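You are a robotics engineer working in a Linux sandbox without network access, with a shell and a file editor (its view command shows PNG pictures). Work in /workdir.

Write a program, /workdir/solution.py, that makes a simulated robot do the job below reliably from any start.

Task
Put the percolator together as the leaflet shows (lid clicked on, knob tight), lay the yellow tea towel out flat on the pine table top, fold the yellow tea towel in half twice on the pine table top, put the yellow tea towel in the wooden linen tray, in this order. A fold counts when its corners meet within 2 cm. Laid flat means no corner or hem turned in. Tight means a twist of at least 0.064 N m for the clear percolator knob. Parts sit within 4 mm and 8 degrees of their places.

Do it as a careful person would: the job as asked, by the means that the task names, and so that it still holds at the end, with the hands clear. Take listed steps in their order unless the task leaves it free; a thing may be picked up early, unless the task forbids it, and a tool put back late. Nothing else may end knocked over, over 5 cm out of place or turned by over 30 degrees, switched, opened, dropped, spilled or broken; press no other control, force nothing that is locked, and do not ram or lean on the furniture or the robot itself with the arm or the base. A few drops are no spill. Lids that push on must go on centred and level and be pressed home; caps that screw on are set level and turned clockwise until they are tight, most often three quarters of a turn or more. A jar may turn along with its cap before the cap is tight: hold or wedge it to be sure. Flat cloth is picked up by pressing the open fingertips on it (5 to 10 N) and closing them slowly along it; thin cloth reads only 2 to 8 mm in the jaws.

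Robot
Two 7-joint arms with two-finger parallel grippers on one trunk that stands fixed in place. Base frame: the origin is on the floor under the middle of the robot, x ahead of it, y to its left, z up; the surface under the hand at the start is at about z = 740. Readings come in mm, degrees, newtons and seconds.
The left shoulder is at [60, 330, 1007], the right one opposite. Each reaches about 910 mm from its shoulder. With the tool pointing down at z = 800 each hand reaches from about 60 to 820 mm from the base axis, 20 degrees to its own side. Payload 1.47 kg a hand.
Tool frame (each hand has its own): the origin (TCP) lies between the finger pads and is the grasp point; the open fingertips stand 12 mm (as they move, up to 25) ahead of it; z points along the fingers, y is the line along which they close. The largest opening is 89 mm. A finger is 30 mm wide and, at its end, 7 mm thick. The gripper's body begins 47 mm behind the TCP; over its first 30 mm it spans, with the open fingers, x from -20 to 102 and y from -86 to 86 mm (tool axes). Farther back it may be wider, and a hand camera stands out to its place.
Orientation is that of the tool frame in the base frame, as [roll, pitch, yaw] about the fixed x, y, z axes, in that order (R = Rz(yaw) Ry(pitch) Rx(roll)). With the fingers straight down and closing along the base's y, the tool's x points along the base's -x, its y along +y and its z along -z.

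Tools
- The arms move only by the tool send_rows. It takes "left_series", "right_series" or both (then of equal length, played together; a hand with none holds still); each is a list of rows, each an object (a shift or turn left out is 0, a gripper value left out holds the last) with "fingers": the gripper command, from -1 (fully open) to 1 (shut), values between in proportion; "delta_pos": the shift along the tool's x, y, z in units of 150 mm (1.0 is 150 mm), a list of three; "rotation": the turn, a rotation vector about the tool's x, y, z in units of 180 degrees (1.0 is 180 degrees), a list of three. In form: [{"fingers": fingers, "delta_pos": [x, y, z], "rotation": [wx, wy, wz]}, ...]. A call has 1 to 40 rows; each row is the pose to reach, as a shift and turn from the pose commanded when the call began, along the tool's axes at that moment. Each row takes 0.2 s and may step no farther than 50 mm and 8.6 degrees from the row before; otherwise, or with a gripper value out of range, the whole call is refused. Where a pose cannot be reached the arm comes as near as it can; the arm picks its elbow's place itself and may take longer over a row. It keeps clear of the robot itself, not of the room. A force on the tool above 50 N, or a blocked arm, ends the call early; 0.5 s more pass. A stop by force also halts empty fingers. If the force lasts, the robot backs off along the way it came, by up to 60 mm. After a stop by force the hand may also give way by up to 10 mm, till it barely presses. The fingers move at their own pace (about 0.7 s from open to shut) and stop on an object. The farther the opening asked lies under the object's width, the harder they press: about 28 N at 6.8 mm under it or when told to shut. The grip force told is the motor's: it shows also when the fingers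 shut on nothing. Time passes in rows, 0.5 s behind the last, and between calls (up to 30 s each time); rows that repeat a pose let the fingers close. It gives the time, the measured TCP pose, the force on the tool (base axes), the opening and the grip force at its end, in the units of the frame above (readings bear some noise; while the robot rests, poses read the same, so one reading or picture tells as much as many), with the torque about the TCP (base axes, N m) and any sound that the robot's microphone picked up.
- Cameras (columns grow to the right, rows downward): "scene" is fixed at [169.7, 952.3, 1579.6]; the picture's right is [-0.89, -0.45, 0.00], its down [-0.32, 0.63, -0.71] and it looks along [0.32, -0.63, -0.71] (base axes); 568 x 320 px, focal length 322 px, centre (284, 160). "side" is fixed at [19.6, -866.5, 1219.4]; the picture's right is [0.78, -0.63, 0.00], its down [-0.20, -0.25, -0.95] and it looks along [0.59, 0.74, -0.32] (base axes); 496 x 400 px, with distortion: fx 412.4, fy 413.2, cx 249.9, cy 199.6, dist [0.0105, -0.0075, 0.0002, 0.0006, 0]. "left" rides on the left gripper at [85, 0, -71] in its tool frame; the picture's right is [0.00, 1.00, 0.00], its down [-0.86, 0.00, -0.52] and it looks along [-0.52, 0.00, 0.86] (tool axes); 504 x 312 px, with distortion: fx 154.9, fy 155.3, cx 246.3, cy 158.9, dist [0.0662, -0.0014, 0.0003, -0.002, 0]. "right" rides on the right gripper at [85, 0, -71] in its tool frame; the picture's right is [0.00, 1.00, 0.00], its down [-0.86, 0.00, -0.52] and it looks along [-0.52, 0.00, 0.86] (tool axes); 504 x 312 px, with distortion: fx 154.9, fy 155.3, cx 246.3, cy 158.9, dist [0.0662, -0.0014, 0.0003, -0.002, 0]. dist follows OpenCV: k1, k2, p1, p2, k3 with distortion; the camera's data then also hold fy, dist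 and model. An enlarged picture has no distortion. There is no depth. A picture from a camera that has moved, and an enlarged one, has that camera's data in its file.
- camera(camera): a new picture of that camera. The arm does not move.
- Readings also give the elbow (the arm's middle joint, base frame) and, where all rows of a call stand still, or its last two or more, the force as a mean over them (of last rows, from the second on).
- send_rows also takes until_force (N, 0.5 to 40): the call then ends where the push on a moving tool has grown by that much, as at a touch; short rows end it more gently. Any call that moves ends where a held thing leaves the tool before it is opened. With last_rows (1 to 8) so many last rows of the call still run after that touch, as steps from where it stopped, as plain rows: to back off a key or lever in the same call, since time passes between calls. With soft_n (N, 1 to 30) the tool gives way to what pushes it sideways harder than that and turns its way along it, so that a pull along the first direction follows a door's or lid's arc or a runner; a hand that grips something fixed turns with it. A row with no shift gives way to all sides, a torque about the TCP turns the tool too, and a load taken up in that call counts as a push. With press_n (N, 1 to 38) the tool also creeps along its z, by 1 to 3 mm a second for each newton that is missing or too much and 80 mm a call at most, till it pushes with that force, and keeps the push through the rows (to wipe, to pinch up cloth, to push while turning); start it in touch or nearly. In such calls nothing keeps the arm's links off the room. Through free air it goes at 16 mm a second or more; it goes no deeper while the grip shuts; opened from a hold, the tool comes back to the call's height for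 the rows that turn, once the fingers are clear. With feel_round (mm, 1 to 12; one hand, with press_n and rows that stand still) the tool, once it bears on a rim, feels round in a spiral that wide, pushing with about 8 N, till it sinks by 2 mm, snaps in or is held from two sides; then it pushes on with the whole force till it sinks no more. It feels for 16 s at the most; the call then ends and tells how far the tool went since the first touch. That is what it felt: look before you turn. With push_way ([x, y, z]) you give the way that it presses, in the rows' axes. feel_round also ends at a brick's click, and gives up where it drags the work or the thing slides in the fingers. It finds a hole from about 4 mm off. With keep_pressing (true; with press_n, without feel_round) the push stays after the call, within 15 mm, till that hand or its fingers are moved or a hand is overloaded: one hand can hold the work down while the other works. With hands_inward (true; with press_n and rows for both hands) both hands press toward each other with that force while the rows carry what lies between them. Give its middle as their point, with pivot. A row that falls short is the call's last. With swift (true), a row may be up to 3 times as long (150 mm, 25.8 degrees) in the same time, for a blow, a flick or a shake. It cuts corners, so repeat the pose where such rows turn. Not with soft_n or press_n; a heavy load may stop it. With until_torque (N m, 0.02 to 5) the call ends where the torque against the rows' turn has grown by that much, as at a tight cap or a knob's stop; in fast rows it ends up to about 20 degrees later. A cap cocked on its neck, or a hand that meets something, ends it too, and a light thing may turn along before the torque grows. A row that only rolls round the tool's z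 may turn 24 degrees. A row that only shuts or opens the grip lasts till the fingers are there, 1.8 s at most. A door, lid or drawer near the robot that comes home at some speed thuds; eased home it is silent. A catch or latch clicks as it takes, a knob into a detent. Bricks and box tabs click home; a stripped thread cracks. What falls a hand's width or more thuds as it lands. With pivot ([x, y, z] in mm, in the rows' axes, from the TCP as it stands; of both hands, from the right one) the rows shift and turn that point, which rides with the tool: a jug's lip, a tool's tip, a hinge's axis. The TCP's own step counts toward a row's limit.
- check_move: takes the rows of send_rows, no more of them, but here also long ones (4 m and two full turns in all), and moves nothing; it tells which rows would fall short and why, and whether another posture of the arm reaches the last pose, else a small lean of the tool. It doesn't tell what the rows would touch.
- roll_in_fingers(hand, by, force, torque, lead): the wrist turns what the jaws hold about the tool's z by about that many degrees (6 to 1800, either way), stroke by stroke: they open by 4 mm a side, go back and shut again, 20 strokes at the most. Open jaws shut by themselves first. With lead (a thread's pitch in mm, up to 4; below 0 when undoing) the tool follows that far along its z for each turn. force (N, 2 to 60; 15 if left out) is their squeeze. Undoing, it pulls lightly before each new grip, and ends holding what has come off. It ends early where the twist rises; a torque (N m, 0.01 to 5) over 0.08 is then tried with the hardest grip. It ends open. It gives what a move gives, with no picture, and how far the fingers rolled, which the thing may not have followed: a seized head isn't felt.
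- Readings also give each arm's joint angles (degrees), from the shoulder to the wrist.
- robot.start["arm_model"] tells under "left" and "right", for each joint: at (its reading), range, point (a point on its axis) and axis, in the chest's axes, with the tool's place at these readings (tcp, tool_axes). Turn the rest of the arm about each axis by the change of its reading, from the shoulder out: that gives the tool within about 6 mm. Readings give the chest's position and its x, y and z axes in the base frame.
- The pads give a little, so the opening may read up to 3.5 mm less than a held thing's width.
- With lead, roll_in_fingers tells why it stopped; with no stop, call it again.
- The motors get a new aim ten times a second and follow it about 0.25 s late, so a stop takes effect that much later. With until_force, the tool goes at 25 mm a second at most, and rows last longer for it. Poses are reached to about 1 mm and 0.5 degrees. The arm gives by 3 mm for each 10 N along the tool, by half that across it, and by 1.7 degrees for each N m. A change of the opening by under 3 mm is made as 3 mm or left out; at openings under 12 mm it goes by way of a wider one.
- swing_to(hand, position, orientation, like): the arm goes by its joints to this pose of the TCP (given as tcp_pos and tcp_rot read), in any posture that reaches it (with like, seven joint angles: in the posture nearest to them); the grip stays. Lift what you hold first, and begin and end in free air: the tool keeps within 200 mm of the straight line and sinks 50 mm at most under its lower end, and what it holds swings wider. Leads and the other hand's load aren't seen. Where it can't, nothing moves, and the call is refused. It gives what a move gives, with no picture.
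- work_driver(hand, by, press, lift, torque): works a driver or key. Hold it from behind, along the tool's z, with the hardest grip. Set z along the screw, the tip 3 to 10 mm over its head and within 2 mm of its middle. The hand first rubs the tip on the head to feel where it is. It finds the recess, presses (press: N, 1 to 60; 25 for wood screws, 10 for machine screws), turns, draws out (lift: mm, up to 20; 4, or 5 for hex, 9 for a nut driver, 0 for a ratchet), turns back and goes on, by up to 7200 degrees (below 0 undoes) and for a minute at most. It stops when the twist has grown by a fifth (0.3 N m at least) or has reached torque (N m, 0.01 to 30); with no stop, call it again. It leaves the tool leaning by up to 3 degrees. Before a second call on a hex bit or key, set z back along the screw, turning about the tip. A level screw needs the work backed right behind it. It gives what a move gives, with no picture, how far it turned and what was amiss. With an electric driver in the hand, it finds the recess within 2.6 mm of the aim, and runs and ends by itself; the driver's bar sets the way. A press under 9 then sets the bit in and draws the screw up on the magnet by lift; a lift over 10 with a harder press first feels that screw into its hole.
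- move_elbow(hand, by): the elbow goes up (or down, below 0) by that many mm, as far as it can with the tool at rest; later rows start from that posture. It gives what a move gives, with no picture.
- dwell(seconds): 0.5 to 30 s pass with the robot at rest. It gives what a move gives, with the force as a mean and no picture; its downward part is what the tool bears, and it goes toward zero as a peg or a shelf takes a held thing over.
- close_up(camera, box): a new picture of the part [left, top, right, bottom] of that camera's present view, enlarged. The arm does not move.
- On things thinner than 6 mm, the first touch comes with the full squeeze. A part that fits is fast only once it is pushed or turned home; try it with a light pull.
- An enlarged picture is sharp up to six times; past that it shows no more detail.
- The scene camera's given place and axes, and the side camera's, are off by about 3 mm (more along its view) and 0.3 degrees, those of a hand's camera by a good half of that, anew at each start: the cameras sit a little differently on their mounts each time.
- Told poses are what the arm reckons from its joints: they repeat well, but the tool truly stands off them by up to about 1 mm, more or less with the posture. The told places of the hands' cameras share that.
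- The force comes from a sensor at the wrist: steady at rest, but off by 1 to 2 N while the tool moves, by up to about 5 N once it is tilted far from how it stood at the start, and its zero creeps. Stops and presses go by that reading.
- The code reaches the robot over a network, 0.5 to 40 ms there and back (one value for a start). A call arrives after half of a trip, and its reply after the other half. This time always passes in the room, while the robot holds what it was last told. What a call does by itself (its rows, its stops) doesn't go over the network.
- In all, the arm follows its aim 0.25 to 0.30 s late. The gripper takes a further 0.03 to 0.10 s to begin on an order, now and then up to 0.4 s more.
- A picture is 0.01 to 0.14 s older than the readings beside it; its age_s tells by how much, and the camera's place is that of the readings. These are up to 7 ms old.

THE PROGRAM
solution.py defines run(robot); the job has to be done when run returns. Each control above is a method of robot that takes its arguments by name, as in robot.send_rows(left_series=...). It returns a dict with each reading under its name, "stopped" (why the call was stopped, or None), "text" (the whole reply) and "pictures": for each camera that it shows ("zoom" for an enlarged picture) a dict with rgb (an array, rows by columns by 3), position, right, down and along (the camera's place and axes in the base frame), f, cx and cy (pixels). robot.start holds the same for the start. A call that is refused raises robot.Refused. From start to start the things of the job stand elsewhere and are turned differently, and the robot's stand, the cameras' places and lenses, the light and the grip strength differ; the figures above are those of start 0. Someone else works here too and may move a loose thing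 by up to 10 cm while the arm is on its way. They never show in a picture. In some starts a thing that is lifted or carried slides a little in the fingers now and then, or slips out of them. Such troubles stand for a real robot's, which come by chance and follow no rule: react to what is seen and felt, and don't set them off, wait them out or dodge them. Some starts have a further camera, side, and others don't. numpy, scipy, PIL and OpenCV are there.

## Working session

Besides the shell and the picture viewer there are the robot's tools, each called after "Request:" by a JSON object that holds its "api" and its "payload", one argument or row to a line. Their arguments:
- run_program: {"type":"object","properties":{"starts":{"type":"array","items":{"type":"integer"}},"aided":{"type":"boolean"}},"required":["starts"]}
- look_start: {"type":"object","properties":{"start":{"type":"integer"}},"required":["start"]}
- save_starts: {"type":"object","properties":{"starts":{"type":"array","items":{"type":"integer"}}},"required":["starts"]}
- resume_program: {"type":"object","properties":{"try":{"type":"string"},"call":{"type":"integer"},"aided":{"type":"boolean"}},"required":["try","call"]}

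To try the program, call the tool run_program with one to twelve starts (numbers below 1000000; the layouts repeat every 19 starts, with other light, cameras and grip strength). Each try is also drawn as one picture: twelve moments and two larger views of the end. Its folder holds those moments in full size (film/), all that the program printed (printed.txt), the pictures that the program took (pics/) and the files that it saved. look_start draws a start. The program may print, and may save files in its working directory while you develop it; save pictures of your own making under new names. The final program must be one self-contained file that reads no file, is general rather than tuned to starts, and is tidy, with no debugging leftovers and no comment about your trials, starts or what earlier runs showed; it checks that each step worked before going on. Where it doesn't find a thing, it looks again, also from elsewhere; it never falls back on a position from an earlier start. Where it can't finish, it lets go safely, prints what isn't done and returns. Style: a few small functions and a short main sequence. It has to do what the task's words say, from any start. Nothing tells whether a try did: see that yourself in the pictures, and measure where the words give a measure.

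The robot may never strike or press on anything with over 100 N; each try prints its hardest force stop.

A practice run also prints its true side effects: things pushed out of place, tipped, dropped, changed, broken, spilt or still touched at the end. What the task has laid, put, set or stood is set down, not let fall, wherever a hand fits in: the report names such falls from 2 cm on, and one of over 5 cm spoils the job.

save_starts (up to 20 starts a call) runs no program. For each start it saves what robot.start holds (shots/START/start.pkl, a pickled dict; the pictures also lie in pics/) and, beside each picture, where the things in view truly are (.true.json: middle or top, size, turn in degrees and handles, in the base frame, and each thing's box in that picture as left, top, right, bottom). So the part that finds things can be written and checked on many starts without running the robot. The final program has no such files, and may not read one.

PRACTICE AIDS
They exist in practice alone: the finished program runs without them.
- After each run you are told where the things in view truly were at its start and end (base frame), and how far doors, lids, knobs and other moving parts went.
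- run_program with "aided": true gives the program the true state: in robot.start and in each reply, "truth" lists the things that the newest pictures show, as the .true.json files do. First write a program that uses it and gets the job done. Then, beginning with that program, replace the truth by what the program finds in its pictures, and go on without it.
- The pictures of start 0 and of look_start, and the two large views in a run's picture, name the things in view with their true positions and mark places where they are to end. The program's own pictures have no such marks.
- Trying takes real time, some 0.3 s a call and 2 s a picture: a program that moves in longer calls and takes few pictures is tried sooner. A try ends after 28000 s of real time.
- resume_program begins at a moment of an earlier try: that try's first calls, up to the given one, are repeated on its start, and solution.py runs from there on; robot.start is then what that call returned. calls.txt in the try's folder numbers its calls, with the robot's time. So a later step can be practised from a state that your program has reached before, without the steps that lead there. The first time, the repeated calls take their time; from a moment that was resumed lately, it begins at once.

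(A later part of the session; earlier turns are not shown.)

```bash
cd /workdir; cat dev/p6_towel.py
```

```text
# ---------------------------------------------------------------- handling the towel

BITE = 38.0    # how much of a hem the jaws take in
STACK = 5.3    # how high four layers stand under a fingertip
Spot = collections.namedtuple("Spot", "pose gap shift")


def level_spot(point, yaw, gap):
    return Spot(pose(point, TABLE + fingertip(gap), yaw), gap, np.zeros(2))


def top_spot(tip):
    """A grip of the top layer alone, a little way in from a pointed place."""
    return level_spot(tip.point + 48 * toward(tip.inward), tip.inward + 90, 44.0)


def edge_spot(point, inward, bite, thickness=1.3):
    """A grip of an edge: one finger holds the cloth down, the other comes along the table and scoops it up."""
    gap, way = bite + 7.0, toward(inward)
    tilt = thickness / (gap + 7)
    middle = point + (bite - gap / 2 - tilt * fingertip(gap)) * way
    return Spot(pose(middle, TABLE + fingertip(gap), inward + 90, np.degrees(tilt) * way), gap, (gap / 2 - 1) * way)


def tip_spot(sight, tip, inward):
    """A grip of a pointed place: of a flat corner by the hem that lies across `inward`, else across the point."""
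    if sight.squareness(tip) > 0.4:
        swing = 45.0 if wrap(inward - tip.inward) > 0 else -45.0
        return edge_spot(tip.point + 17 * toward(tip.inward - swing), tip.inward + swing, BITE)
    middle = tip.point + 24 * toward(tip.inward)
    steps = np.arange(-40.0, 41.0)
    across = toward(tip.inward + 90)
    covered = steps[sight.at(sight.mask, middle + steps[:, None] * across)]
    low, high = (covered.min(), covered.max()) if len(covered) else (0.0, 0.0)
    return level_spot(middle + (low + high) / 2 * across, tip.inward, float(np.clip(high - low + 8, 46, 70)))


def hem_spot(sight, tip, other, inward, pinned):
    """A grip of a hem's end; where that end is folded up, of the top layer alone at the first place wide enough."""
    along, way = unit(other.point - tip.point), toward(inward)
    runs = np.arange(30.0, 135.0, 5.0)
    runs = runs[sight.at(sight.mask, tip.point + (runs[:, None] - 15) * along + 58 * way)]
    if len(runs) and (pinned and norm(other.point - tip.point) < LONG - 20
                      or sight.share < 0.85 and (runs[0] > 40 or sight.squareness(tip) < 0.4)):
        return level_spot(tip.point + max(runs[0], 70.0) * along + 29 * way, inward + 90, 44.0)
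    return tip_spot(sight, tip, inward)


def scoop_pose(point, inward, yaw, gap):
    """The inner fingertip bears on the folded towel at this point, and the outer one on the table beside it."""
    tilt, way, ahead = min(np.arcsin(STACK / (gap + 7)), np.radians(13)), toward(inward), fingertip(gap)
    return pose(point - (ahead * np.sin(tilt) + gap / 2 * np.cos(tilt)) * way,
                TABLE + ahead * np.cos(tilt) + (gap / 2 + 7) * np.sin(tilt), yaw, np.degrees(tilt) * way)


def pair(middle, height, span, angle=90.0, lean=0.0, spin=0.0):
    """Poses for hands that hold a line of the towel between them; a spin of 180 turns their cameras outward."""
    return {h: pose(middle + SIDE[h] * span / 2 * toward(angle), TABLE + height, angle - 90 + SIDE[h] * (90 + spin),
                    lean * toward(angle - 90)) for h in HANDS}


def leaning(arms, xy, height, turn):
    """A pose on the second fold's arc, with the fingers pointing along the cloth as far as the reach allows."""
    poses = [pose(xy, TABLE + height, -90 - turn, lean * toward(-turn)) for lean in np.linspace(min(35, turn / 2), 0, 15)]
    return next((p for p in poses if norm(p[:2] - 247 * axes_of(p)[:2, 2] - arms.shoulder["right"]) < 693), poses[-1])


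class Towel:
    """Both hands' work on the towel, within the clear part of the table from `low` to `high`."""

    def __init__(self, arms, tray, low, high):
        self.arms, self.tray, self.low, self.high = arms, tray, np.array(low, float), np.array(high, float)
        self.mid = np.array([self.low[0] + 200.0, max(self.high[1] - 270.0, (self.high[1] + self.low[1]) / 2 + 10)])
        self.near_hem = max(self.low[0] + 15.0, min(self.high[0] - 372.0, 290.0))
        self.lane, self.level_yaw, self.tried, self.thicker = self.mid[1], {}, [], None

    def usable(self, hand, xy, yaw):
        """The nearest yaw that the wrist can take there."""
        return self.arms.yaw_for(hand, xy, np.clip(self.arms.wrist(hand, xy, yaw), -165.0, 165.0))

    def sight(self, low, high):
        plan = Plan([self.arms.picture("left", patch(low, high, TABLE))], low, high, TABLE + 2)
        return Sight(plan, (plan.xy > self.low + 2).all(-1) & (plan.xy[..., 0] < self.high[0] - 2))

    def look(self, across=0.0, closely=True):
        xy = np.array([self.mid[0] + 10.0, max(self.mid[1] + across, -40.0)])
        self.arms.travel({"left": pose(xy, TABLE + 380, self.usable("left", xy, 0.0), (-8, 0))}, TABLE + 260, gap=OPEN)
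        sight = self.sight(self.low - [10, 20], self.high + [10, 60])
        if closely:
            sight = self.sight(np.floor(sight.outline.min(0) - 40), np.ceil(sight.outline.max(0) + 40))
        draw(self, sight)  #DBG
        return sight

    def cramp(self, hand, spot):
        """By how much the hand at this spot would be short of room or of reach."""
        place, ahead, across = spot.pose[:2], toward(spot.pose[3]), toward(spot.pose[3] + 90)
        fingers = np.array([place + a * ahead + b * across * (spot.gap / 2 + 7) for a in (-15, 15) for b in (-1, 1)])
        body = np.array([place + a * ahead + b * across for a in (-102, 20) for b in (-70, 70)])
        radius = norm(place - self.arms.shoulder[hand])
        return max(0.0, self.low[1] + 25 - fingers[:, 1].min(), fingers[:, 1].max() - self.high[1] + 4,
                   self.low[0] + 5 - place[0], fingers[:, 0].max() - self.high[0] + 3,
                   *(body.max(0) - self.high - [40, 70]), radius - 675, 214 - radius,
                   abs(self.arms.wrist(hand, place, spot.pose[3])) - 168)

    def facing(self, hand, spot, span):
        """The spot, turned so that the wrist can later point the cloth's `span` at the other hand."""
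        turn = wrap(-90.0 * SIDE[hand] - span)
        best = min((spot._replace(pose=turned(spot.pose, 180.0 * k)) for k in range(-4, 5)),
                   key=lambda s: 50 * self.cramp(hand, s) + abs(SIDE[hand] * (s.pose[3] + turn) - 60.0))
        self.level_yaw[hand] = best.pose[3] + turn
        return best

    def touch_down(self, spots, press):
        """Set the fingertips on their spots."""
        arms = self.arms
        mark(spots)  #DBG
        if arms.travel({h: raised(s.pose, 70) for h, s in spots.items()}, TABLE + 200):
            raise Failed("the towel is out of reach")
        for hand, spot in spots.items():
            arms.fingers([hand], spot.gap)
        arms.move({h: raised(s.pose, 45) for h, s in spots.items()}, speed=100)
        arms.move({h: raised(s.pose, 2) for h, s in spots.items()}, speed=25, until_force=press)
        arms.fingers(spots, [None] * 4, press_n=press)
        if max(arms.place(h)[2] - s.pose[2] for h, s in spots.items()) > 22:
            raise Failed("something is in the way of the fingers")

    def pinch(self, spots):
        arms = self.arms
        self.tried += [spot.pose[:2] for spot in spots.values()]
        self.touch_down(spots, 7)
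        gaps = {h: s.gap for h, s in spots.items()}
        for _ in range(8):
            if not arms.work_fingers({h: (gaps[h], 0.0, s.shift * gaps[h] / s.gap) for h, s in spots.items()}, 7):
                break
            gaps = {h: arms.gap(h) for h in spots}
        say(arms, 'shut', *spots)  #DBG
        self.carry({h: raised(arms.aim[h], 20) for h in spots}, speed=60)
        if min(arms.gap(h) for h in spots) < 1.3:
            raise Failed("the grip of the towel is too slight")

    def holds(self, hand):
        return 0.8 < self.arms.gap(hand) < 18

    def carry(self, ways, speed=130.0):
        if self.arms.move(ways, speed=speed):
            raise Failed("the towel could not be carried on")
        if not all(self.holds(h) for h in ways):
            raise Failed("the towel is not in the hand")

    def smooth_out(self, way, apart=np.zeros(2)):
        """Let go, and stroke the pinched-up ends out along this way without touching what lies flat."""
        arms = self.arms
        arms.fingers(HANDS, 21.0)
        ends = {h: shifted(arms.aim[h], 42 * way) for h in HANDS}
        arms.move({h: [end, shifted(raised(end, 70), SIDE[h] * apart)] for h, end in ends.items()}, speed=80)

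    def let_go(self, across=None):
        """Set down whatever the hands hold, on the clear part of the table."""
        arms = self.arms
        for hand in sorted(HANDS, key=lambda h: self.holds(h) * arms.aim[h][2]):
            place = arms.aim[hand]
            if self.holds(hand) and place[2] > TABLE + 70:
                xy = np.array([self.mid[0] + 60, self.mid[1] + 150 * SIDE[hand] if across is None else across])
                yaw = self.usable(hand, xy, place[3])
                arms.move({hand: [pose(xy - [60, 40 * SIDE[hand]], max(place[2], TABLE + 110), yaw), pose(xy, TABLE + 90, yaw)]}, speed=150)
                arms.move({hand: pose(xy, TABLE + 45, yaw)}, speed=25, until_force=5)
            arms.fingers([hand], max(50.0, arms.gap(hand)))
            arms.move({hand: raised(arms.aim[hand], 60)})
            park(arms, hand)

    # ---- spreading

    def trail(self, lift):
        """Let the towel hang from the right hand, then draw it over the table: its lowest corner comes last."""
        arms = self.arms

        def at(across, height, lean):
            xy = self.mid + [0, across]
            return pose(xy, TABLE + height, self.usable("right", xy, -30.0), lean * unit(xy - arms.shoulder["right"]))

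        self.carry({"right": [raised(arms.aim["right"], lift), at(190, 570, 55)]}, speed=200)
        arms.wait(1.0)
        self.carry({"right": [at(170, 520, 48), at(-130, 270, 0), at(-250, 230, 0)]})

    def abreast(self, x, height, width, lean=0.0):
        """Poses for the hands side by side."""
        places = {h: np.array([x, self.lane + SIDE[h] * width / 2]) for h in HANDS}
        return {h: pose(xy, TABLE + height, self.usable(h, xy, self.level_yaw[h]), (lean, 0)) for h, xy in places.items()}

    def carry_both(self, stands, speed=130.0):
        self.carry({h: [poses[h] for poses in stands] for h in HANDS}, speed)

    def carry_abreast(self, *stations):
        self.carry_both([self.abreast(*station) for station in stations])

    def stretch(self, most):
        """Lift the towel between the hands and draw it taut; returns how far apart they get."""
        arms, x = self.arms, self.low[0] + 170.0
        width = min(norm(arms.place("left") - arms.place("right")), 280.0)
        self.carry({h: raised(arms.aim[h], max(0.0, TABLE + 120 - arms.aim[h][2])) for h in HANDS})
        self.carry_abreast((x, 400, width))
        arms.move(self.abreast(x, 400, most), speed=25, until_force=2.0)
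        width, self.thicker = norm(arms.place("left") - arms.place("right")), max(HANDS, key=arms.gap)
        log('WIDTH', round(width), arms.gap('left'), arms.gap('right'), arms.force('left'), [round(arms.aim[h][3]) for h in HANDS])  #DBG
        return width

    def lay(self, width, length):
        """Draw the hanging towel over the table's front edge, and down flat behind it."""
        edge, end = self.low[0], self.near_hem + length
        self.carry_abreast((edge - 25, 380, width, -22), (edge - 25, length - 35, width, -22), (edge + 140, 130, width),
                           (end - 40, 50, width), (end, 31, width))
        if length > 280: probe(self.arms, 'lay', *HANDS, r=50)  #DBG
        self.smooth_out(toward(0))

    def hem_spots(self, sight, pinning):
        """Grips for the ends of the likeliest long hem that the hands can get at, if there is one."""
        for score, left, right, inward in sight.long_hems():
            spots = {hand: self.facing(hand, hem_spot(sight, tip, other, inward, hand == pinning),
                                       heading(other.point - tip.point))
                     for hand, tip, other in (("left", left, right), ("right", right, left))}
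            log('HEM', round(score, 2), [(round(s.gap), round(self.cramp(h, s))) for h, s in spots.items()]) if score > 0.55 else 0  #DBG
            if score > 0.55 and max(self.cramp(h, s) for h, s in spots.items()) < 4:
                overhang = np.maximum(0.0, [norm(spots[h].pose[:2] - t.point) - 25 for h, t in zip(HANDS, (left, right))])
                self.lane = self.mid[1] + overhang @ [-0.9, 0.45]
                return spots
        return None

    def first_spot(self, sight, layered):
        """Where to take the towel to let it hang: best by one of its own corners."""
        middle = sight.outline.mean(0)
        choices = [(-9.0, level_spot(middle, 0.0, 60.0), 0.0)]
        for tip in sight.tips:
            worth = sight.squareness(tip) + norm(tip.point - middle) / 100
            choices += [(worth, tip_spot(sight, tip, tip.inward + turn), tip.inward) for turn in (-45, 45)]
            choices += [(worth - (-0.5 if layered else 0.5), top_spot(tip), tip.inward)]

        def promise(choice):
            spot = self.facing("right", *choice[1:])
            used = sum(norm(spot.pose[:2] - earlier) < 30 for earlier in self.tried[-3:])
            return choice[0] - 2 * used - self.cramp("right", spot) - 10 * bool(self.cramp("right", spot))

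        return self.facing("right", *max(choices, key=promise)[1:])

    def lay_by_diagonal(self, first, lift=120.0):
        """Hang the towel from this spot, take the corner that trails, and lay it down from these two."""
        arms, self.lane = self.arms, self.mid[1]
        park(arms, "left")
        self.pinch({"right": first})
        self.trail(lift)
        sight = self.look(110, closely=False)
        tip = max(sight.tips, key=lambda t: t.point[1])
        log('TRAIL', round(tip.point[1] - arms.place("right")[1]), round(sight.squareness(tip), 1))  #DBG
        spot = self.facing("left", tip_spot(sight, tip, tip.inward + 45 * np.sign(wrap(-90 - tip.inward))), tip.inward)
        if tip.point[1] < arms.place("right")[1] + 270 or self.cramp("left", spot):
            park(arms, "left")
            down = shifted(raised(arms.aim["right"], -180), (0, 10))
            arms.move({"right": down}, speed=130)
            raise Failed("the towel trails too short")
        self.pinch({"left": spot})
        self.lay(self.stretch(500.0) - 20, 260)

    def take_out(self):
        """Draw the towel out of the linen tray."""
        park(self.arms, "left")
        view, middle = self.tray.find(), self.tray.middle
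        plan = Plan([view], middle - 175, middle + 175, TABLE + 12)
        cloth = plan.xy[towel_mask(plan, plan.seen) & (np.linalg.norm(plan.xy - middle, axis=2) < 100)]
        if len(cloth) < 2000:
            raise Failed("the towel was not found")
        spot = level_spot(middle + np.clip(cloth.mean(0) - middle, -55, 55), 0.0, 50.0)
        self.lay_by_diagonal(self.facing("right", spot._replace(pose=raised(spot.pose, 10)), 0.0), lift=300.0)

    def seek(self):
        """The towel on the table, or None if it doesn't show from any side."""
        for across in (0.0, 120.0):
            with contextlib.suppress(Failed):
                return self.look(across)

    def lies_flat(self, sight, slack):
        ends = sight.corners[:, 1]
        return (sight.is_box(LONG, SHORT - 3, slack + 2) and sight.hems_show(slack + 3) and sight.missing.max() < slack
                and self.low[1] + 20 < ends.min() and ends.max() < self.high[1] - 15)

    def brush_corners(self, sight):
        """Stroke out the corners that are turned in on an otherwise open towel; returns whether it did any."""
        arms, brushed = self.arms, False
        for corner, hand, missing in zip(sight.corners, ("left", "right", "right", "left"), sight.missing):
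            way = unit(corner - sight.corners.mean(0))
            ends = [Spot(pose(corner - 12 * way, TABLE + 29, heading(way) + 90 + 180 * k), 0.0, None) for k in range(-2, 3)]
            end = min(ends, key=lambda s: 50 * self.cramp(hand, s) + abs(arms.wrist(hand, s.pose, s.pose[3])))
            if missing > 12 and not self.cramp(hand, end):
                log('BRUSH', hand, end.pose)  #DBG
                park(arms, "left")
                start = shifted(end.pose, -55 * way)
                arms.travel({hand: raised(start, 20)}, TABLE + 200, gap=0)
                arms.move({hand: raised(start, -4)}, speed=25, until_force=2)
                lift = arms.place(hand)[2] + 2.5 - start[2]
                arms.move({hand: [raised(start, lift), raised(end.pose, lift)]}, speed=40)
                arms.fingers([hand], [None] * 6, press_n=6)
                arms.move({hand: raised(end.pose, 60)}, speed=60)
                park(arms, hand)
                brushed = True
        return brushed

    def spread(self, sight, before, by_corner):
        """One round of spreading; returns whether it went by a long hem.

        `before` is the share that lay open before the last round, if that went by a long hem."""
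        layered = by_corner or before and sight.share < 0.68
        spots = None if layered else self.hem_spots(sight, self.thicker if sight.share < before + 0.02 else None)
        if spots:
            self.pinch(spots)
            self.lay(self.stretch(LONG) - 6, SHORT - BITE)
        else:
            self.lay_by_diagonal(self.first_spot(sight, layered))
        return bool(spots)

    def lay_flat(self, folded):
        """Spread it out, round after round, till it lies flat and square; returns that sight of it."""
        before, slack, mishaps = 0.0, 10.0, 0
        for count in range(40):
            try:
                sight = self.seek()
                if sight and sight.is_box(LONG, SHORT, 45) and self.brush_corners(sight):
                    sight = self.look()
                if not sight:
                    self.take_out()
                elif self.lies_flat(sight, slack):
                    return sight
                else:
                    slack += 0.8 * (sight.share > 0.95)
                    before = sight.share * self.spread(sight, before, folded and not count or mishaps % 3 == 2)
                mishaps = 0
            except Failed as trouble:
                log('TROUBLE', trouble)  #DBG
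                before, mishaps = 0.0, mishaps + 1
                self.let_go()
            park(self.arms, "right", "left")
        raise Failed("the towel would not lie flat")

    # ---- folding

    def fold_once(self, sight):
        """Lift the towel by the middles of its short hems, and draw it over the table's edge with both halves hanging."""
        arms, edge = self.arms, self.low[0]
        right, left = (sight.halfway(*hem) for hem in sight.hems()[1::2])
        middle, span, angle = (left + right) / 2 + [1.5, 0], norm(left - right) - 38, heading(left - right)
        self.pinch({h: Spot(p, 48.0, np.zeros(2)) for h, p in pair(middle, fingertip(48), span, angle).items()})

        across, last = max(min(self.high[1] - 255, -125), self.low[1] + 228), max(475 - edge, 230)

        def at(run, height, lean=0.0):
            return pair(np.array([edge + run, across]), height, span - 2, lean=lean)

        self.carry_both([pair(middle, 215, span - 2, angle), at(-30, 215, -22)])
        arms.wait(1.0)
        self.carry_both([at(-30, 145, -22), at(90, 95), at(last - 40, 48), at(last, 31)], 100)
        probe(arms, 'half')  #DBG
        ends = arms.aim["left"][:2], arms.aim["right"][:2]
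        arms.fingers(["left"], 24)
        arms.fingers(["right"], 16)
        arms.move({"left": raised(arms.aim["left"], 40)}, speed=60)
        return ends

    def fold_again(self, left, right):
        """Lead the crease's right end, which still stands between the fingers, round by the near side onto its left end."""
        arms = self.arms
        outline = self.look(80).outline
        log('HALF', round(np.ptp(outline[outline[:, 1] > left[1] - 120, 0])))  #DBG
        if abs(np.ptp(outline[outline[:, 1] > left[1] - 120, 0]) - SHORT / 2) > 25:
            raise Failed("the first fold is uneven")
        park(arms, "left")
        arms.fingers(["right"], [0, 0])
        middle, radius = (left + right) / 2, norm(left - right) / 2
        stations = [(middle + np.sqrt(radius ** 2 - (height - 31) ** 2) * toward(-90 - turn), height, turn)
                    for turn, height in ((12, 62), (35, 90), (62, 105), (90, 110), (118, 105), (145, 88), (168, 62))]
        way = [leaning(arms, xy, height, turn) for xy, height, turn in stations + [(left + [6, 0], 45, 180)]]
        short = max(6.0, 39.5 - norm(way[-1][4:]))  # an upright hand leaves the top layers farther back
        log('LEAN', *[round(norm(p[4:])) for p in way[-3:]])  #DBG
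        self.carry({"right": way + [pose(left - [short, 0], TABLE + 37, -270)]}, speed=100)
        arms.fingers(["right"], 24)
        arms.move({"right": raised(arms.aim["right"], 40)}, speed=60)
        park(arms, "right")

    def smooth(self, sight):
        """Hold the fold down at its open end, and stroke the top layers taut toward the loose corners."""
        arms = self.arms
        loose, fold, closed, _ = sight.corners
        along, back = unit(loose - fold), unit(closed - fold)
        tips = {"right": pose(fold + 10 * along + 17 * back, TABLE + 31, heading(back), 5 * along),
                "left": pose(loose - 42 * along + 28 * back, TABLE + 31, heading(back) + 180, -5 * along)}
        arms.travel({"left": raised(tips["left"], 35), "right": shifted(raised(tips["right"], 26), -22 * along)}, TABLE + 200, gap=0)
        arms.move({"right": raised(tips["right"], 4)}, speed=25)
        for hand, press in (("right", 8.0), ("left", 1.5), ("left", 1.5)):
            arms.move({hand: raised(tips[hand], 2)}, speed=25, until_force=press)
            arms.fingers([hand], [None] * 5, press_n=press)
            if hand == "left":
                arms.move({hand: shifted(arms.aim[hand], 18 * along)}, speed=15, press_n=press)
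                arms.move({hand: [raised(arms.aim[hand], 30), raised(tips[hand], 35)]}, speed=60)
                probe(arms, 'stroke')  #DBG
        arms.move({"right": raised(arms.aim["right"], 45)}, speed=60)
        park(arms, "right")

    def pat(self, sight, floor, tray=None):
        """Press the loose corners down with shut fingers."""
        arms = self.arms
        loose, fold, _, crease = sight.corners
        along, back = unit(fold - loose), unit(crease - loose)
        for run, depth in ((14, 9), (5, -1)):
            xy = loose + run * along + depth * back
            xy = tray.off_the_walls(xy) if tray else xy
            tip = pose(xy, floor + 28, arms.easy_yaw("right", xy, heading(along), 180, wrist=-60.0))
            arms.travel({"right": raised(tip, 40)}, TABLE + 130, gap=0)
            arms.move({"right": tip}, speed=25, until_force=4)
            arms.fingers(["right"], [None] * 6, press_n=15)
            arms.move({"right": raised(tip, 40)}, speed=60)
        park(arms, "right")

    def in_quarters(self, look, slack):
        """A sight that shows the towel in quarters, with nothing short and nothing sticking out."""
        for across in (0.0, 70.0, -50.0):
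            with contextlib.suppress(Failed):
                sight = look(across)
                if sight.is_box(LONG / 2, SHORT / 2 + 2, slack):
                    park(self.arms, "left")
                    return sight
        raise Failed("the folded towel's corners do not meet")

    def fold_twice(self, sight, slack):
        """Returns the sight of the folded towel."""
        log('FOLD1', self.arms.now['t'])  #DBG
        park(self.arms, "left")
        self.fold_again(*self.fold_once(sight))
        probe(self.arms, 'folded')  #DBG
        self.smooth(self.in_quarters(self.look, 30))
        probe(self.arms, 'smoothed')  #DBG
        self.pat(self.in_quarters(self.look, slack + 8), TABLE)
        probe(self.arms, 'patted')  #DBG
        return self.in_quarters(self.look, slack + 0.5)

    # ---- putting it away

    def scoop(self, sight):
        """Take all four layers at both ends of the crease."""
        arms = self.arms
        _, _, right, left = sight.corners
        along = unit(left - right)
        inward, gaps = heading(along) + 90, np.r_[np.linspace(60, 14, 12), 5, 5, 5]
        points = {"left": left - 26 * along + 52 * toward(inward), "right": right + 26 * along + 52 * toward(inward)}
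        strokes = {h: np.array([scoop_pose(points[h], inward, inward - 180 + 270 * SIDE[h], gap) for gap in gaps])
                   for h in HANDS}
        for hand in HANDS:
            arms.swing(hand, shifted(raised(strokes[hand][0], 260), 50 * SIDE[hand] * along))
        self.touch_down({h: Spot(strokes[h][0], gaps[0], np.zeros(2)) for h in HANDS}, 24)
        for stroke in strokes.values():
            stroke[:, 2] -= 0.3 * fingertip(gaps)
        for first, last in ((0, 4), (4, 8), (8, 15)):
            steps = np.minimum(np.arange(first, last) + 1, len(gaps) - 1)
            arms.call("send_rows", HANDS, press_n=24, **{
                h + "_series": arms.rows(h, raised(stroke[steps], arms.aim[h][2] - stroke[first, 2]),
                                         np.where(gaps < 13, 0.0, gaps)[first:last]) for h, stroke in strokes.items()})
        arms.call("send_rows", HANDS, **{h + "_series": arms.rows(h, [raised(arms.aim[h], 10 * k) for k in (1, 2, 3, 3)], [None] * 4)
                                         for h in HANDS})
        log('LIFT', *[arms.gap(h) for h in HANDS])  #DBG

    def put_in(self, sight, middle, yaw):
        """Let the folded towel hang by its crease, and draw it over the tray's near wall and down inside."""
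        arms = self.arms
        self.scoop(sight)
        left, right = arms.aim["left"][:2], arms.aim["right"][:2]
        start, span, angle = (left + right) / 2, norm(left - right), heading(left - right)
        wall = middle + 5 * toward(yaw) - TRAY_WIDTH / 2 * toward(yaw - 90)

        def at(run, height, lean=0.0):
            return pair(wall + run * toward(yaw - 90), height, span, yaw, lean, 180)

        self.carry_both([pair(start - [run, 0], height, span, angle, 0, 180) for run, height in ((40, 120), (100, 200))]
                        + [at(-45, 230, -15)], 110)
        arms.wait(1.0)
        self.carry_both([at(-45, 175, -15), at(20, 162), at(70, 120), at(130, 75), at(165, 42), at(165, 38)], 90)
        arms.fingers(HANDS, [21, 30, 40])
        arms.move({h: [raised(arms.aim[h], 55), shifted(raised(arms.aim[h], 110), (0, 70 * SIDE[h]))] for h in HANDS}, speed=80)

    def look_in(self, across):
        """The towel in the tray, seen from as straight above as the left hand gets."""
        arms, middle = self.arms, self.tray.middle
        out = unit(middle - arms.shoulder["left"])
        arms.travel({"left": pose(middle - 120 * out + across * toward(heading(out) + 90), TABLE + 300, heading(out) + 180, 25 * out)}, TABLE + 260, gap=OPEN)
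        low, high = np.floor(middle - 175), np.floor(middle + 175)
        plan = Plan([arms.picture("left", patch(low, high, TABLE))], low, high, TABLE + 12)
        sight = Sight(plan, plan.seen)
        draw(self, sight)  #DBG
        return sight

    def stow(self, sight, slack):
        """Slide the linen tray up beside the folded towel, and lay that in."""
        arms, tray = self.arms, self.tray
        tray.slide(np.array([410.0, sight.corners[:, 1].min() - 25 - TRAY_LENGTH / 2]), 90.0)
        sight = self.in_quarters(self.look, slack + 8)
        try:
            self.put_in(sight, tray.middle, tray.yaw)
        except Failed:
            self.let_go(sight.corners[:, 1].mean())
            raise
        park(arms, "right", "left")
        probe(arms, 'in')  #DBG
        self.pat(self.in_quarters(self.look_in, slack + 4), TABLE + 6, tray)
        probe(arms, 'end')  #DBG
        self.in_quarters(self.look_in, slack)
```

```bash
cd /workdir; cat dev/p0_head.py dev/p1_arms.py dev/p2_view.py dev/p8_main.py
```

```text
"""Assemble the percolator, then spread, fold and put away the tea towel."""
import collections
import contextlib
import itertools

import cv2
import numpy as np
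from scipy import ndimage
from scipy.optimize import least_squares
from scipy.spatial.transform import Rotation

HANDS = ("left", "right")
SIDE = {"left": 1.0, "right": -1.0}
OPEN = 89.0
TABLE = 740.0


class Failed(Exception):
    """A step could not be done."""


def unit(v):
    v = np.asarray(v, float)
    return v / np.linalg.norm(v)


def norm(v):
    return float(np.linalg.norm(v))


def heading(v):
    return float(np.degrees(np.arctan2(v[1], v[0])))


def toward(angle):
    return np.array([np.cos(np.radians(angle)), np.sin(np.radians(angle))])


def wrap(angle, period=360.0):
    return (angle + period / 2) % period - period / 2


# ---------------------------------------------------------------- moving the arms

def pose(xy, z, yaw, lean=(0.0, 0.0)):
    """A hand pose: place, turn about the vertical, and the way the fingers lean (degrees).

    At yaw 0 the fingers close along y and the camera is on the robot's side."""
    return np.array([xy[0], xy[1], z, yaw, lean[0], lean[1]], float)


def axes_of(p):
    lean = Rotation.from_rotvec([p[5], -p[4], 0.0], degrees=True)
    return (lean * Rotation.from_euler("z", p[3], degrees=True)).as_matrix() @ np.diag([-1.0, 1.0, -1.0])


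def raised(p, dz):
    return p + [0, 0, dz, 0, 0, 0]


def shifted(p, xy):
    return p + [xy[0], xy[1], 0, 0, 0, 0]


def turned(p, angle):
    return p + [0, 0, 0, angle, 0, 0]


def fingertip(gap):
    """How far the fingertips stand ahead of the TCP at this opening."""
    return 25.0 - 13.0 * ((gap - 10.0) / 79.0) ** 2


class Arms:
    """The robot's controls, with poses in the base frame."""

    def __init__(self, robot):
        self.robot = robot
        self.now = robot.dwell(seconds=0.5)
        self.shoulder = {h: np.array(self.now["chest position"][:2]) + [60.0, 330.0 * SIDE[h]] for h in HANDS}
        self.aim = {h: self.pose(h) for h in HANDS}
        self.camera_shift = {h: np.zeros(3) for h in HANDS}

    def axes(self, hand):
        return Rotation.from_euler("xyz", self.now[hand + "_tcp_rot"], degrees=True).as_matrix()

    def place(self, hand):
        return np.array(self.now[hand + "_tcp_pos"], float)

    def gap(self, hand):
        return self.now[hand + "_finger_gap"]

    def force(self, hand):
        return np.array(self.now[hand + "_contact_force"], float)

    def wrist(self, hand, xy, yaw):
        """The last joint's angle that this yaw takes with the elbow up."""
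        return SIDE[hand] * (yaw - heading(np.asarray(xy[:2]) - self.shoulder[hand])) - 180.0

    def yaw_for(self, hand, xy, wrist):
        return SIDE[hand] * (wrist - self.wrist(hand, xy, 0.0))

    def easy_yaw(self, hand, xy, yaw, period=360.0, wrist=0.0):
        """The yaw, give or take whole periods, that leaves the last joint nearest to `wrist`."""
        return yaw - SIDE[hand] * period * round((self.wrist(hand, xy, yaw) - wrist) / period)

    def pose(self, hand):
        axes, place = self.axes(hand), self.place(hand)
        flat = axes[:2, 2]
        lean = flat / max(norm(flat), 1e-9) * np.degrees(np.arctan2(norm(flat), -axes[2, 2]))
        yaw = heading(Rotation.from_rotvec([-lean[1], lean[0], 0], degrees=True).apply(-axes[:, 0]))
        return pose(place, place[2], self.easy_yaw(hand, place, yaw, wrist=self.now[hand + "_joint angles"][6]), lean)

    def call(self, control, hands, goals=None, **arguments):
        """Use a control, and keep track of the poses that the next rows will start from."""
        try:
            self.now = getattr(self.robot, control)(**arguments)
        except self.robot.Refused as refusal:
            raise Failed(f"the robot refused a move ({refusal})")
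        if self.now["stopped"] and "as was ask" not in self.now["stopped"] and "torque" not in self.now["stopped"]: say(self, 'STOP ' + control)  #DBG
        for hand in hands:
            found = self.pose(hand)
            goal = goals[hand] if goals and not self.now["stopped"] else found
            self.aim[hand] = goal + 0.3 * (found - goal) if norm(found - goal) < 2.0 else found
        return self.now["stopped"]

    def rows(self, hand, poses, gaps):
        place, axes = self.aim[hand][:3], axes_of(self.aim[hand])
        rows = []
        for p, gap in zip(poses, gaps):
            row = {"delta_pos": (axes.T @ (p[:3] - place) / 150.0).tolist(),
                   "rotation": (Rotation.from_matrix(axes.T @ axes_of(p)).as_rotvec() / np.pi).tolist()}
            if gap is not None:
                row["fingers"] = float(np.clip(1.0 - 2.0 * gap / OPEN, -1.0, 1.0))
            rows.append(row)
        return rows

    def trace(self, ways, speed, spin):
        """Cut each hand's way points into rows that the hands play together."""
        last = {h: self.aim[h] for h in ways}
        out = {h: [] for h in ways}
        for goals in zip(*ways.values()):
            steps = [g - last[h] for h, g in zip(ways, goals)]
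            seconds = max(max(norm(s[:3]) / speed, (abs(s[3]) + norm(s[4:])) / spin) for s in steps)
            count = max(1, int(np.ceil(seconds / 0.2)))
            for h, s in zip(ways, steps):
                out[h] += [last[h] + s * k / count for k in range(1, count + 1)]
                last[h] = last[h] + s
        return {h: poses + poses[-1:] for h, poses in out.items()}

    def move(self, ways, speed=220.0, gap=None, spin=40.0, **options):
        """Take one or both hands through their way points; returns why it stopped, or None."""
        poses = self.trace({h: np.atleast_2d(w) for h, w in ways.items()}, speed, spin)
        total = len(next(iter(poses.values())))
        size = int(np.ceil(total / np.ceil(total / 40)))
        for first in range(0, total, size):
            part = {h: p[first:first + size] for h, p in poses.items()}
            series = {h + "_series": self.rows(h, p, [gap] * size) for h, p in part.items()}
            if self.call("send_rows", part, {h: p[-1] for h, p in part.items()}, **series, **options):
                return self.now["stopped"]
            if any(norm(self.place(h) - p[-1][:3]) > 15 for h, p in part.items()):
                log('SHORT', [(h[0], self.place(h).astype(int), p[-1].astype(int)) for h, p in part.items()], [str(v)[8:90] for k, v in self.now.items() if 'reach' in k])  #DBG
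                return "out of reach"
        return None

    def travel(self, goals, height, **options):
        """Go up to a safe height, across, and down to the goals."""
        def lifted(p):
            return raised(p, max(0.0, height - p[2]))
        return self.move({h: [lifted(self.aim[h]), lifted(goal), goal] for h, goal in goals.items()}, **options)

    def fingers(self, hands, gaps, **options):
        gaps = np.atleast_1d(gaps)
        series = {h + "_series": self.rows(h, [self.aim[h]] * len(gaps), gaps) for h in hands}
        return self.call("send_rows", hands, None if options else self.aim, **series, **options)

    def work_fingers(self, strokes, press):
        """Open or shut slowly while pressing down; a stroke is (first gap, last gap, the hand's shift meanwhile)."""
        count = max(1, int(max(abs(last - first) for first, last, _ in strokes.values()) / 5))
        shares = np.clip(np.arange(count + 4) / count, 0, 1)
        series = {}
        for hand, (first, last, shift) in strokes.items():
            gaps = first + (last - first) * np.r_[0, shares[:-1]]
            series[hand + "_series"] = self.rows(hand, [shifted(self.aim[hand], share * shift) for share in shares],
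                                                 np.where(gaps < 13, 0.0, gaps))
        return self.call("send_rows", strokes, **series, press_n=press)

    def swing(self, hand, goal):
        """Go by the joints, and arrive with the elbow up."""
        reach = heading(goal[:2] - self.shoulder[hand]) * -SIDE[hand]
        like = [reach, 5.0, 0.0, 105.0, 0.0, 75.0, float(np.clip(self.wrist(hand, goal, goal[3]), -170, 170))]
        turn = Rotation.from_matrix(axes_of(goal)).as_euler("xyz", degrees=True)
        try:
            self.call("swing_to", [hand], {hand: goal}, hand=hand, position=goal[:3].tolist(),
                      orientation=turn.tolist(), like=like)
        except Failed:
            log('SWING REFUSED', hand, goal)  #DBG
            self.move({hand: goal})

    def wait(self, seconds):
        self.call("dwell", [], seconds=seconds)

    def picture(self, hand, points=None):
        """The hand camera's picture, or the part of it that shows these points, enlarged."""
        shift = self.axes(hand) @ self.camera_shift[hand]
        whole = View(self.robot.camera(camera=hand)["pictures"][hand], shift)
        if points is None:
            return whole
        return View(self.robot.close_up(camera=hand, box=whole.box_round(points))["pictures"]["zoom"], shift)


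# ---------------------------------------------------------------- pictures

class View:
    """A picture with its camera."""

    def __init__(self, picture, shift):
        self.rgb = picture["rgb"]
        self.eye = np.array(picture["position"], float) + shift
        self.axes = np.array([picture["right"], picture["down"], picture["along"]], float)
        self.focal = np.array([picture["f"], picture.get("fy", picture["f"])], float)
        self.centre = np.array([picture["cx"], picture["cy"]], float)
        self.dist = np.array(picture.get("dist", np.zeros(5)), float)
        self.size = np.array(self.rgb.shape[1::-1])

    def project(self, points):
        local = (np.asarray(points, float) - self.eye) @ self.axes.T
        depth = np.maximum(local[..., 2], 1e-3)
        x, y = local[..., 0] / depth, local[..., 1] / depth
        k1, k2, p1, p2, _ = self.dist
        r2 = np.minimum(x * x + y * y, 9.0)
        gain = 1 + k1 * r2 + k2 * r2 * r2
        bent = np.stack([x * gain + 2 * p1 * x * y + p2 * (r2 + 2 * x * x),
                         y * gain + p1 * (r2 + 2 * y * y) + 2 * p2 * x * y], -1)
        return bent * self.focal + self.centre - 0.5

    def rays(self, pixels):
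        flat = (np.asarray(pixels, float).reshape(-1, 1, 2) + 0.5 - self.centre) / self.focal
        flat = cv2.undistortPoints(flat, np.eye(3), self.dist).reshape(-1, 2)
        return np.c_[flat, np.ones(len(flat))] @ self.axes

    def on_level(self, pixels, z):
        rays = self.rays(pixels)
        return self.eye + rays * ((z - self.eye[2]) / rays[:, 2:])

    def box_round(self, points):
        """The part of the picture that holds these points."""
        pixels = self.project(points).reshape(-1, 2)
        low = np.clip(pixels.min(0), 0, self.size - 30)
        return [int(round(edge)) for edge in np.r_[low, np.clip(pixels.max(0), low + 30, self.size)]]


def patch(low, high, z):
    return np.array([[x, y, z] for x in (low[0], high[0]) for y in (low[1], high[1])])


def circle(middle, radius):
    return middle + np.c_[radius * toward(np.arange(0, 360, 30)).T, np.zeros(12)]


def lab_of(rgb, blur=0.8):
    """Lightness, redness and yellowness."""
    return cv2.cvtColor(cv2.GaussianBlur(rgb.astype(np.float32) / 255.0, (0, 0), blur), cv2.COLOR_RGB2Lab)


def disc(radius):
    size = 2 * int(round(radius)) + 1
    return cv2.getStructuringElement(cv2.MORPH_ELLIPSE, (size, size))


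def morph(mask, how, radius):
    return cv2.morphologyEx(mask.astype(np.uint8), how, disc(radius)) > 0


def largest(mask, weight=None):
    labels, count = ndimage.label(mask)
    if not count:
        return mask
    return labels == 1 + np.argmax(ndimage.sum(mask if weight is None else weight, labels, range(1, count + 1)))


class Plan:
    """What some views show of a level, drawn from above; rows run along x, columns along y."""

    def __init__(self, views, low, high, z, cell=1.0):
        self.low, self.cell = np.array(low, float), cell
        self.xy = np.stack(np.meshgrid(*[np.arange(a, b, cell) for a, b in zip(low, high)], indexing="ij"), -1)
        points = np.dstack([self.xy, np.full(self.xy.shape[:2], z)])
        self.rgb = np.zeros(self.xy.shape[:2] + (3,), np.uint8)
        self.seen = np.zeros(self.xy.shape[:2], bool)
        for view in views:
            pixels = view.project(points).astype(np.float32)
            inside = ((pixels >= 0) & (pixels <= view.size - 1)).all(-1)
            self.rgb[inside] = cv2.remap(view.rgb, pixels, None, cv2.INTER_LINEAR)[inside]
            self.seen |= inside

    def outline(self, mask):
        """The mask's border, anticlockwise, a point for each millimetre."""
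        loops, _ = cv2.findContours(mask.astype(np.uint8), cv2.RETR_EXTERNAL, cv2.CHAIN_APPROX_NONE)
        loop = max(loops, key=len)[:, 0, ::-1] * self.cell + self.low
        loop = ndimage.gaussian_filter1d(loop, 1.5, axis=0, mode="wrap")
        if cv2.contourArea(loop.astype(np.float32), oriented=True) < 0:
            loop = loop[::-1]
        run = np.r_[0, np.cumsum(np.linalg.norm(np.diff(loop, axis=0), axis=1))]
        return np.stack([np.interp(np.arange(0, run[-1]), run, c) for c in loop.T], -1)




# ---------------------------------------------------------------- the job

ATTEMPTS = 7


def fold_away(towel, report):
    """Lay the towel flat, fold it and put it in the tray; where the folds come out badly, begin anew."""
    for attempt in range(ATTEMPTS):
        slack = 12.5 + 0.7 * attempt
        report("lay the towel flat")
        sight = towel.lay_flat(folded=attempt > 0)
        try:
            report("fold it twice")
            sight = towel.fold_twice(sight, slack)
            report("put it in the linen tray")
            return towel.stow(sight, slack)
        except Failed as trouble:
            log('TROUBLE', trouble)  #DBG
            towel.let_go()
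            towel.tray.slide(*towel.tray.aside)
    raise Failed("the towel's corners would not meet")


def withdraw(arms):
    """Open the fingers and take both hands clear."""
    for hand in HANDS:
        with contextlib.suppress(Failed):
            arms.fingers([hand], min(OPEN, arms.gap(hand) + 20))
            arms.move({hand: raised(arms.aim[hand], 45)}, speed=120)
            park(arms, hand)


def run(robot):
    robot = Spy(robot)  #DBG
    steps = ["put the percolator together", "lay the towel flat", "fold it twice", "put it in the linen tray",
             "slide that tray back to its place"]
    begun = [steps[0]]
    arms = Arms(robot)
    try:
        pot = assemble_percolator(arms)
        begun.append(steps[1])
        tray, low, high = make_room(arms, pot)
        log('ZONE', np.r_[low, high], arms.now['t'])  #DBG
        fold_away(Towel(arms, tray, low, high), begun.append)
        begun.append(steps[4])
        tray.slide(*tray.home)
        probe(arms, 'home'); log('DONE', arms.now['t'])  #DBG
    except Failed as trouble:
        withdraw(arms)
        print(f"Stopped: {trouble}. Not done: {'; '.join(steps[steps.index(begun[-1]):])}.")
```

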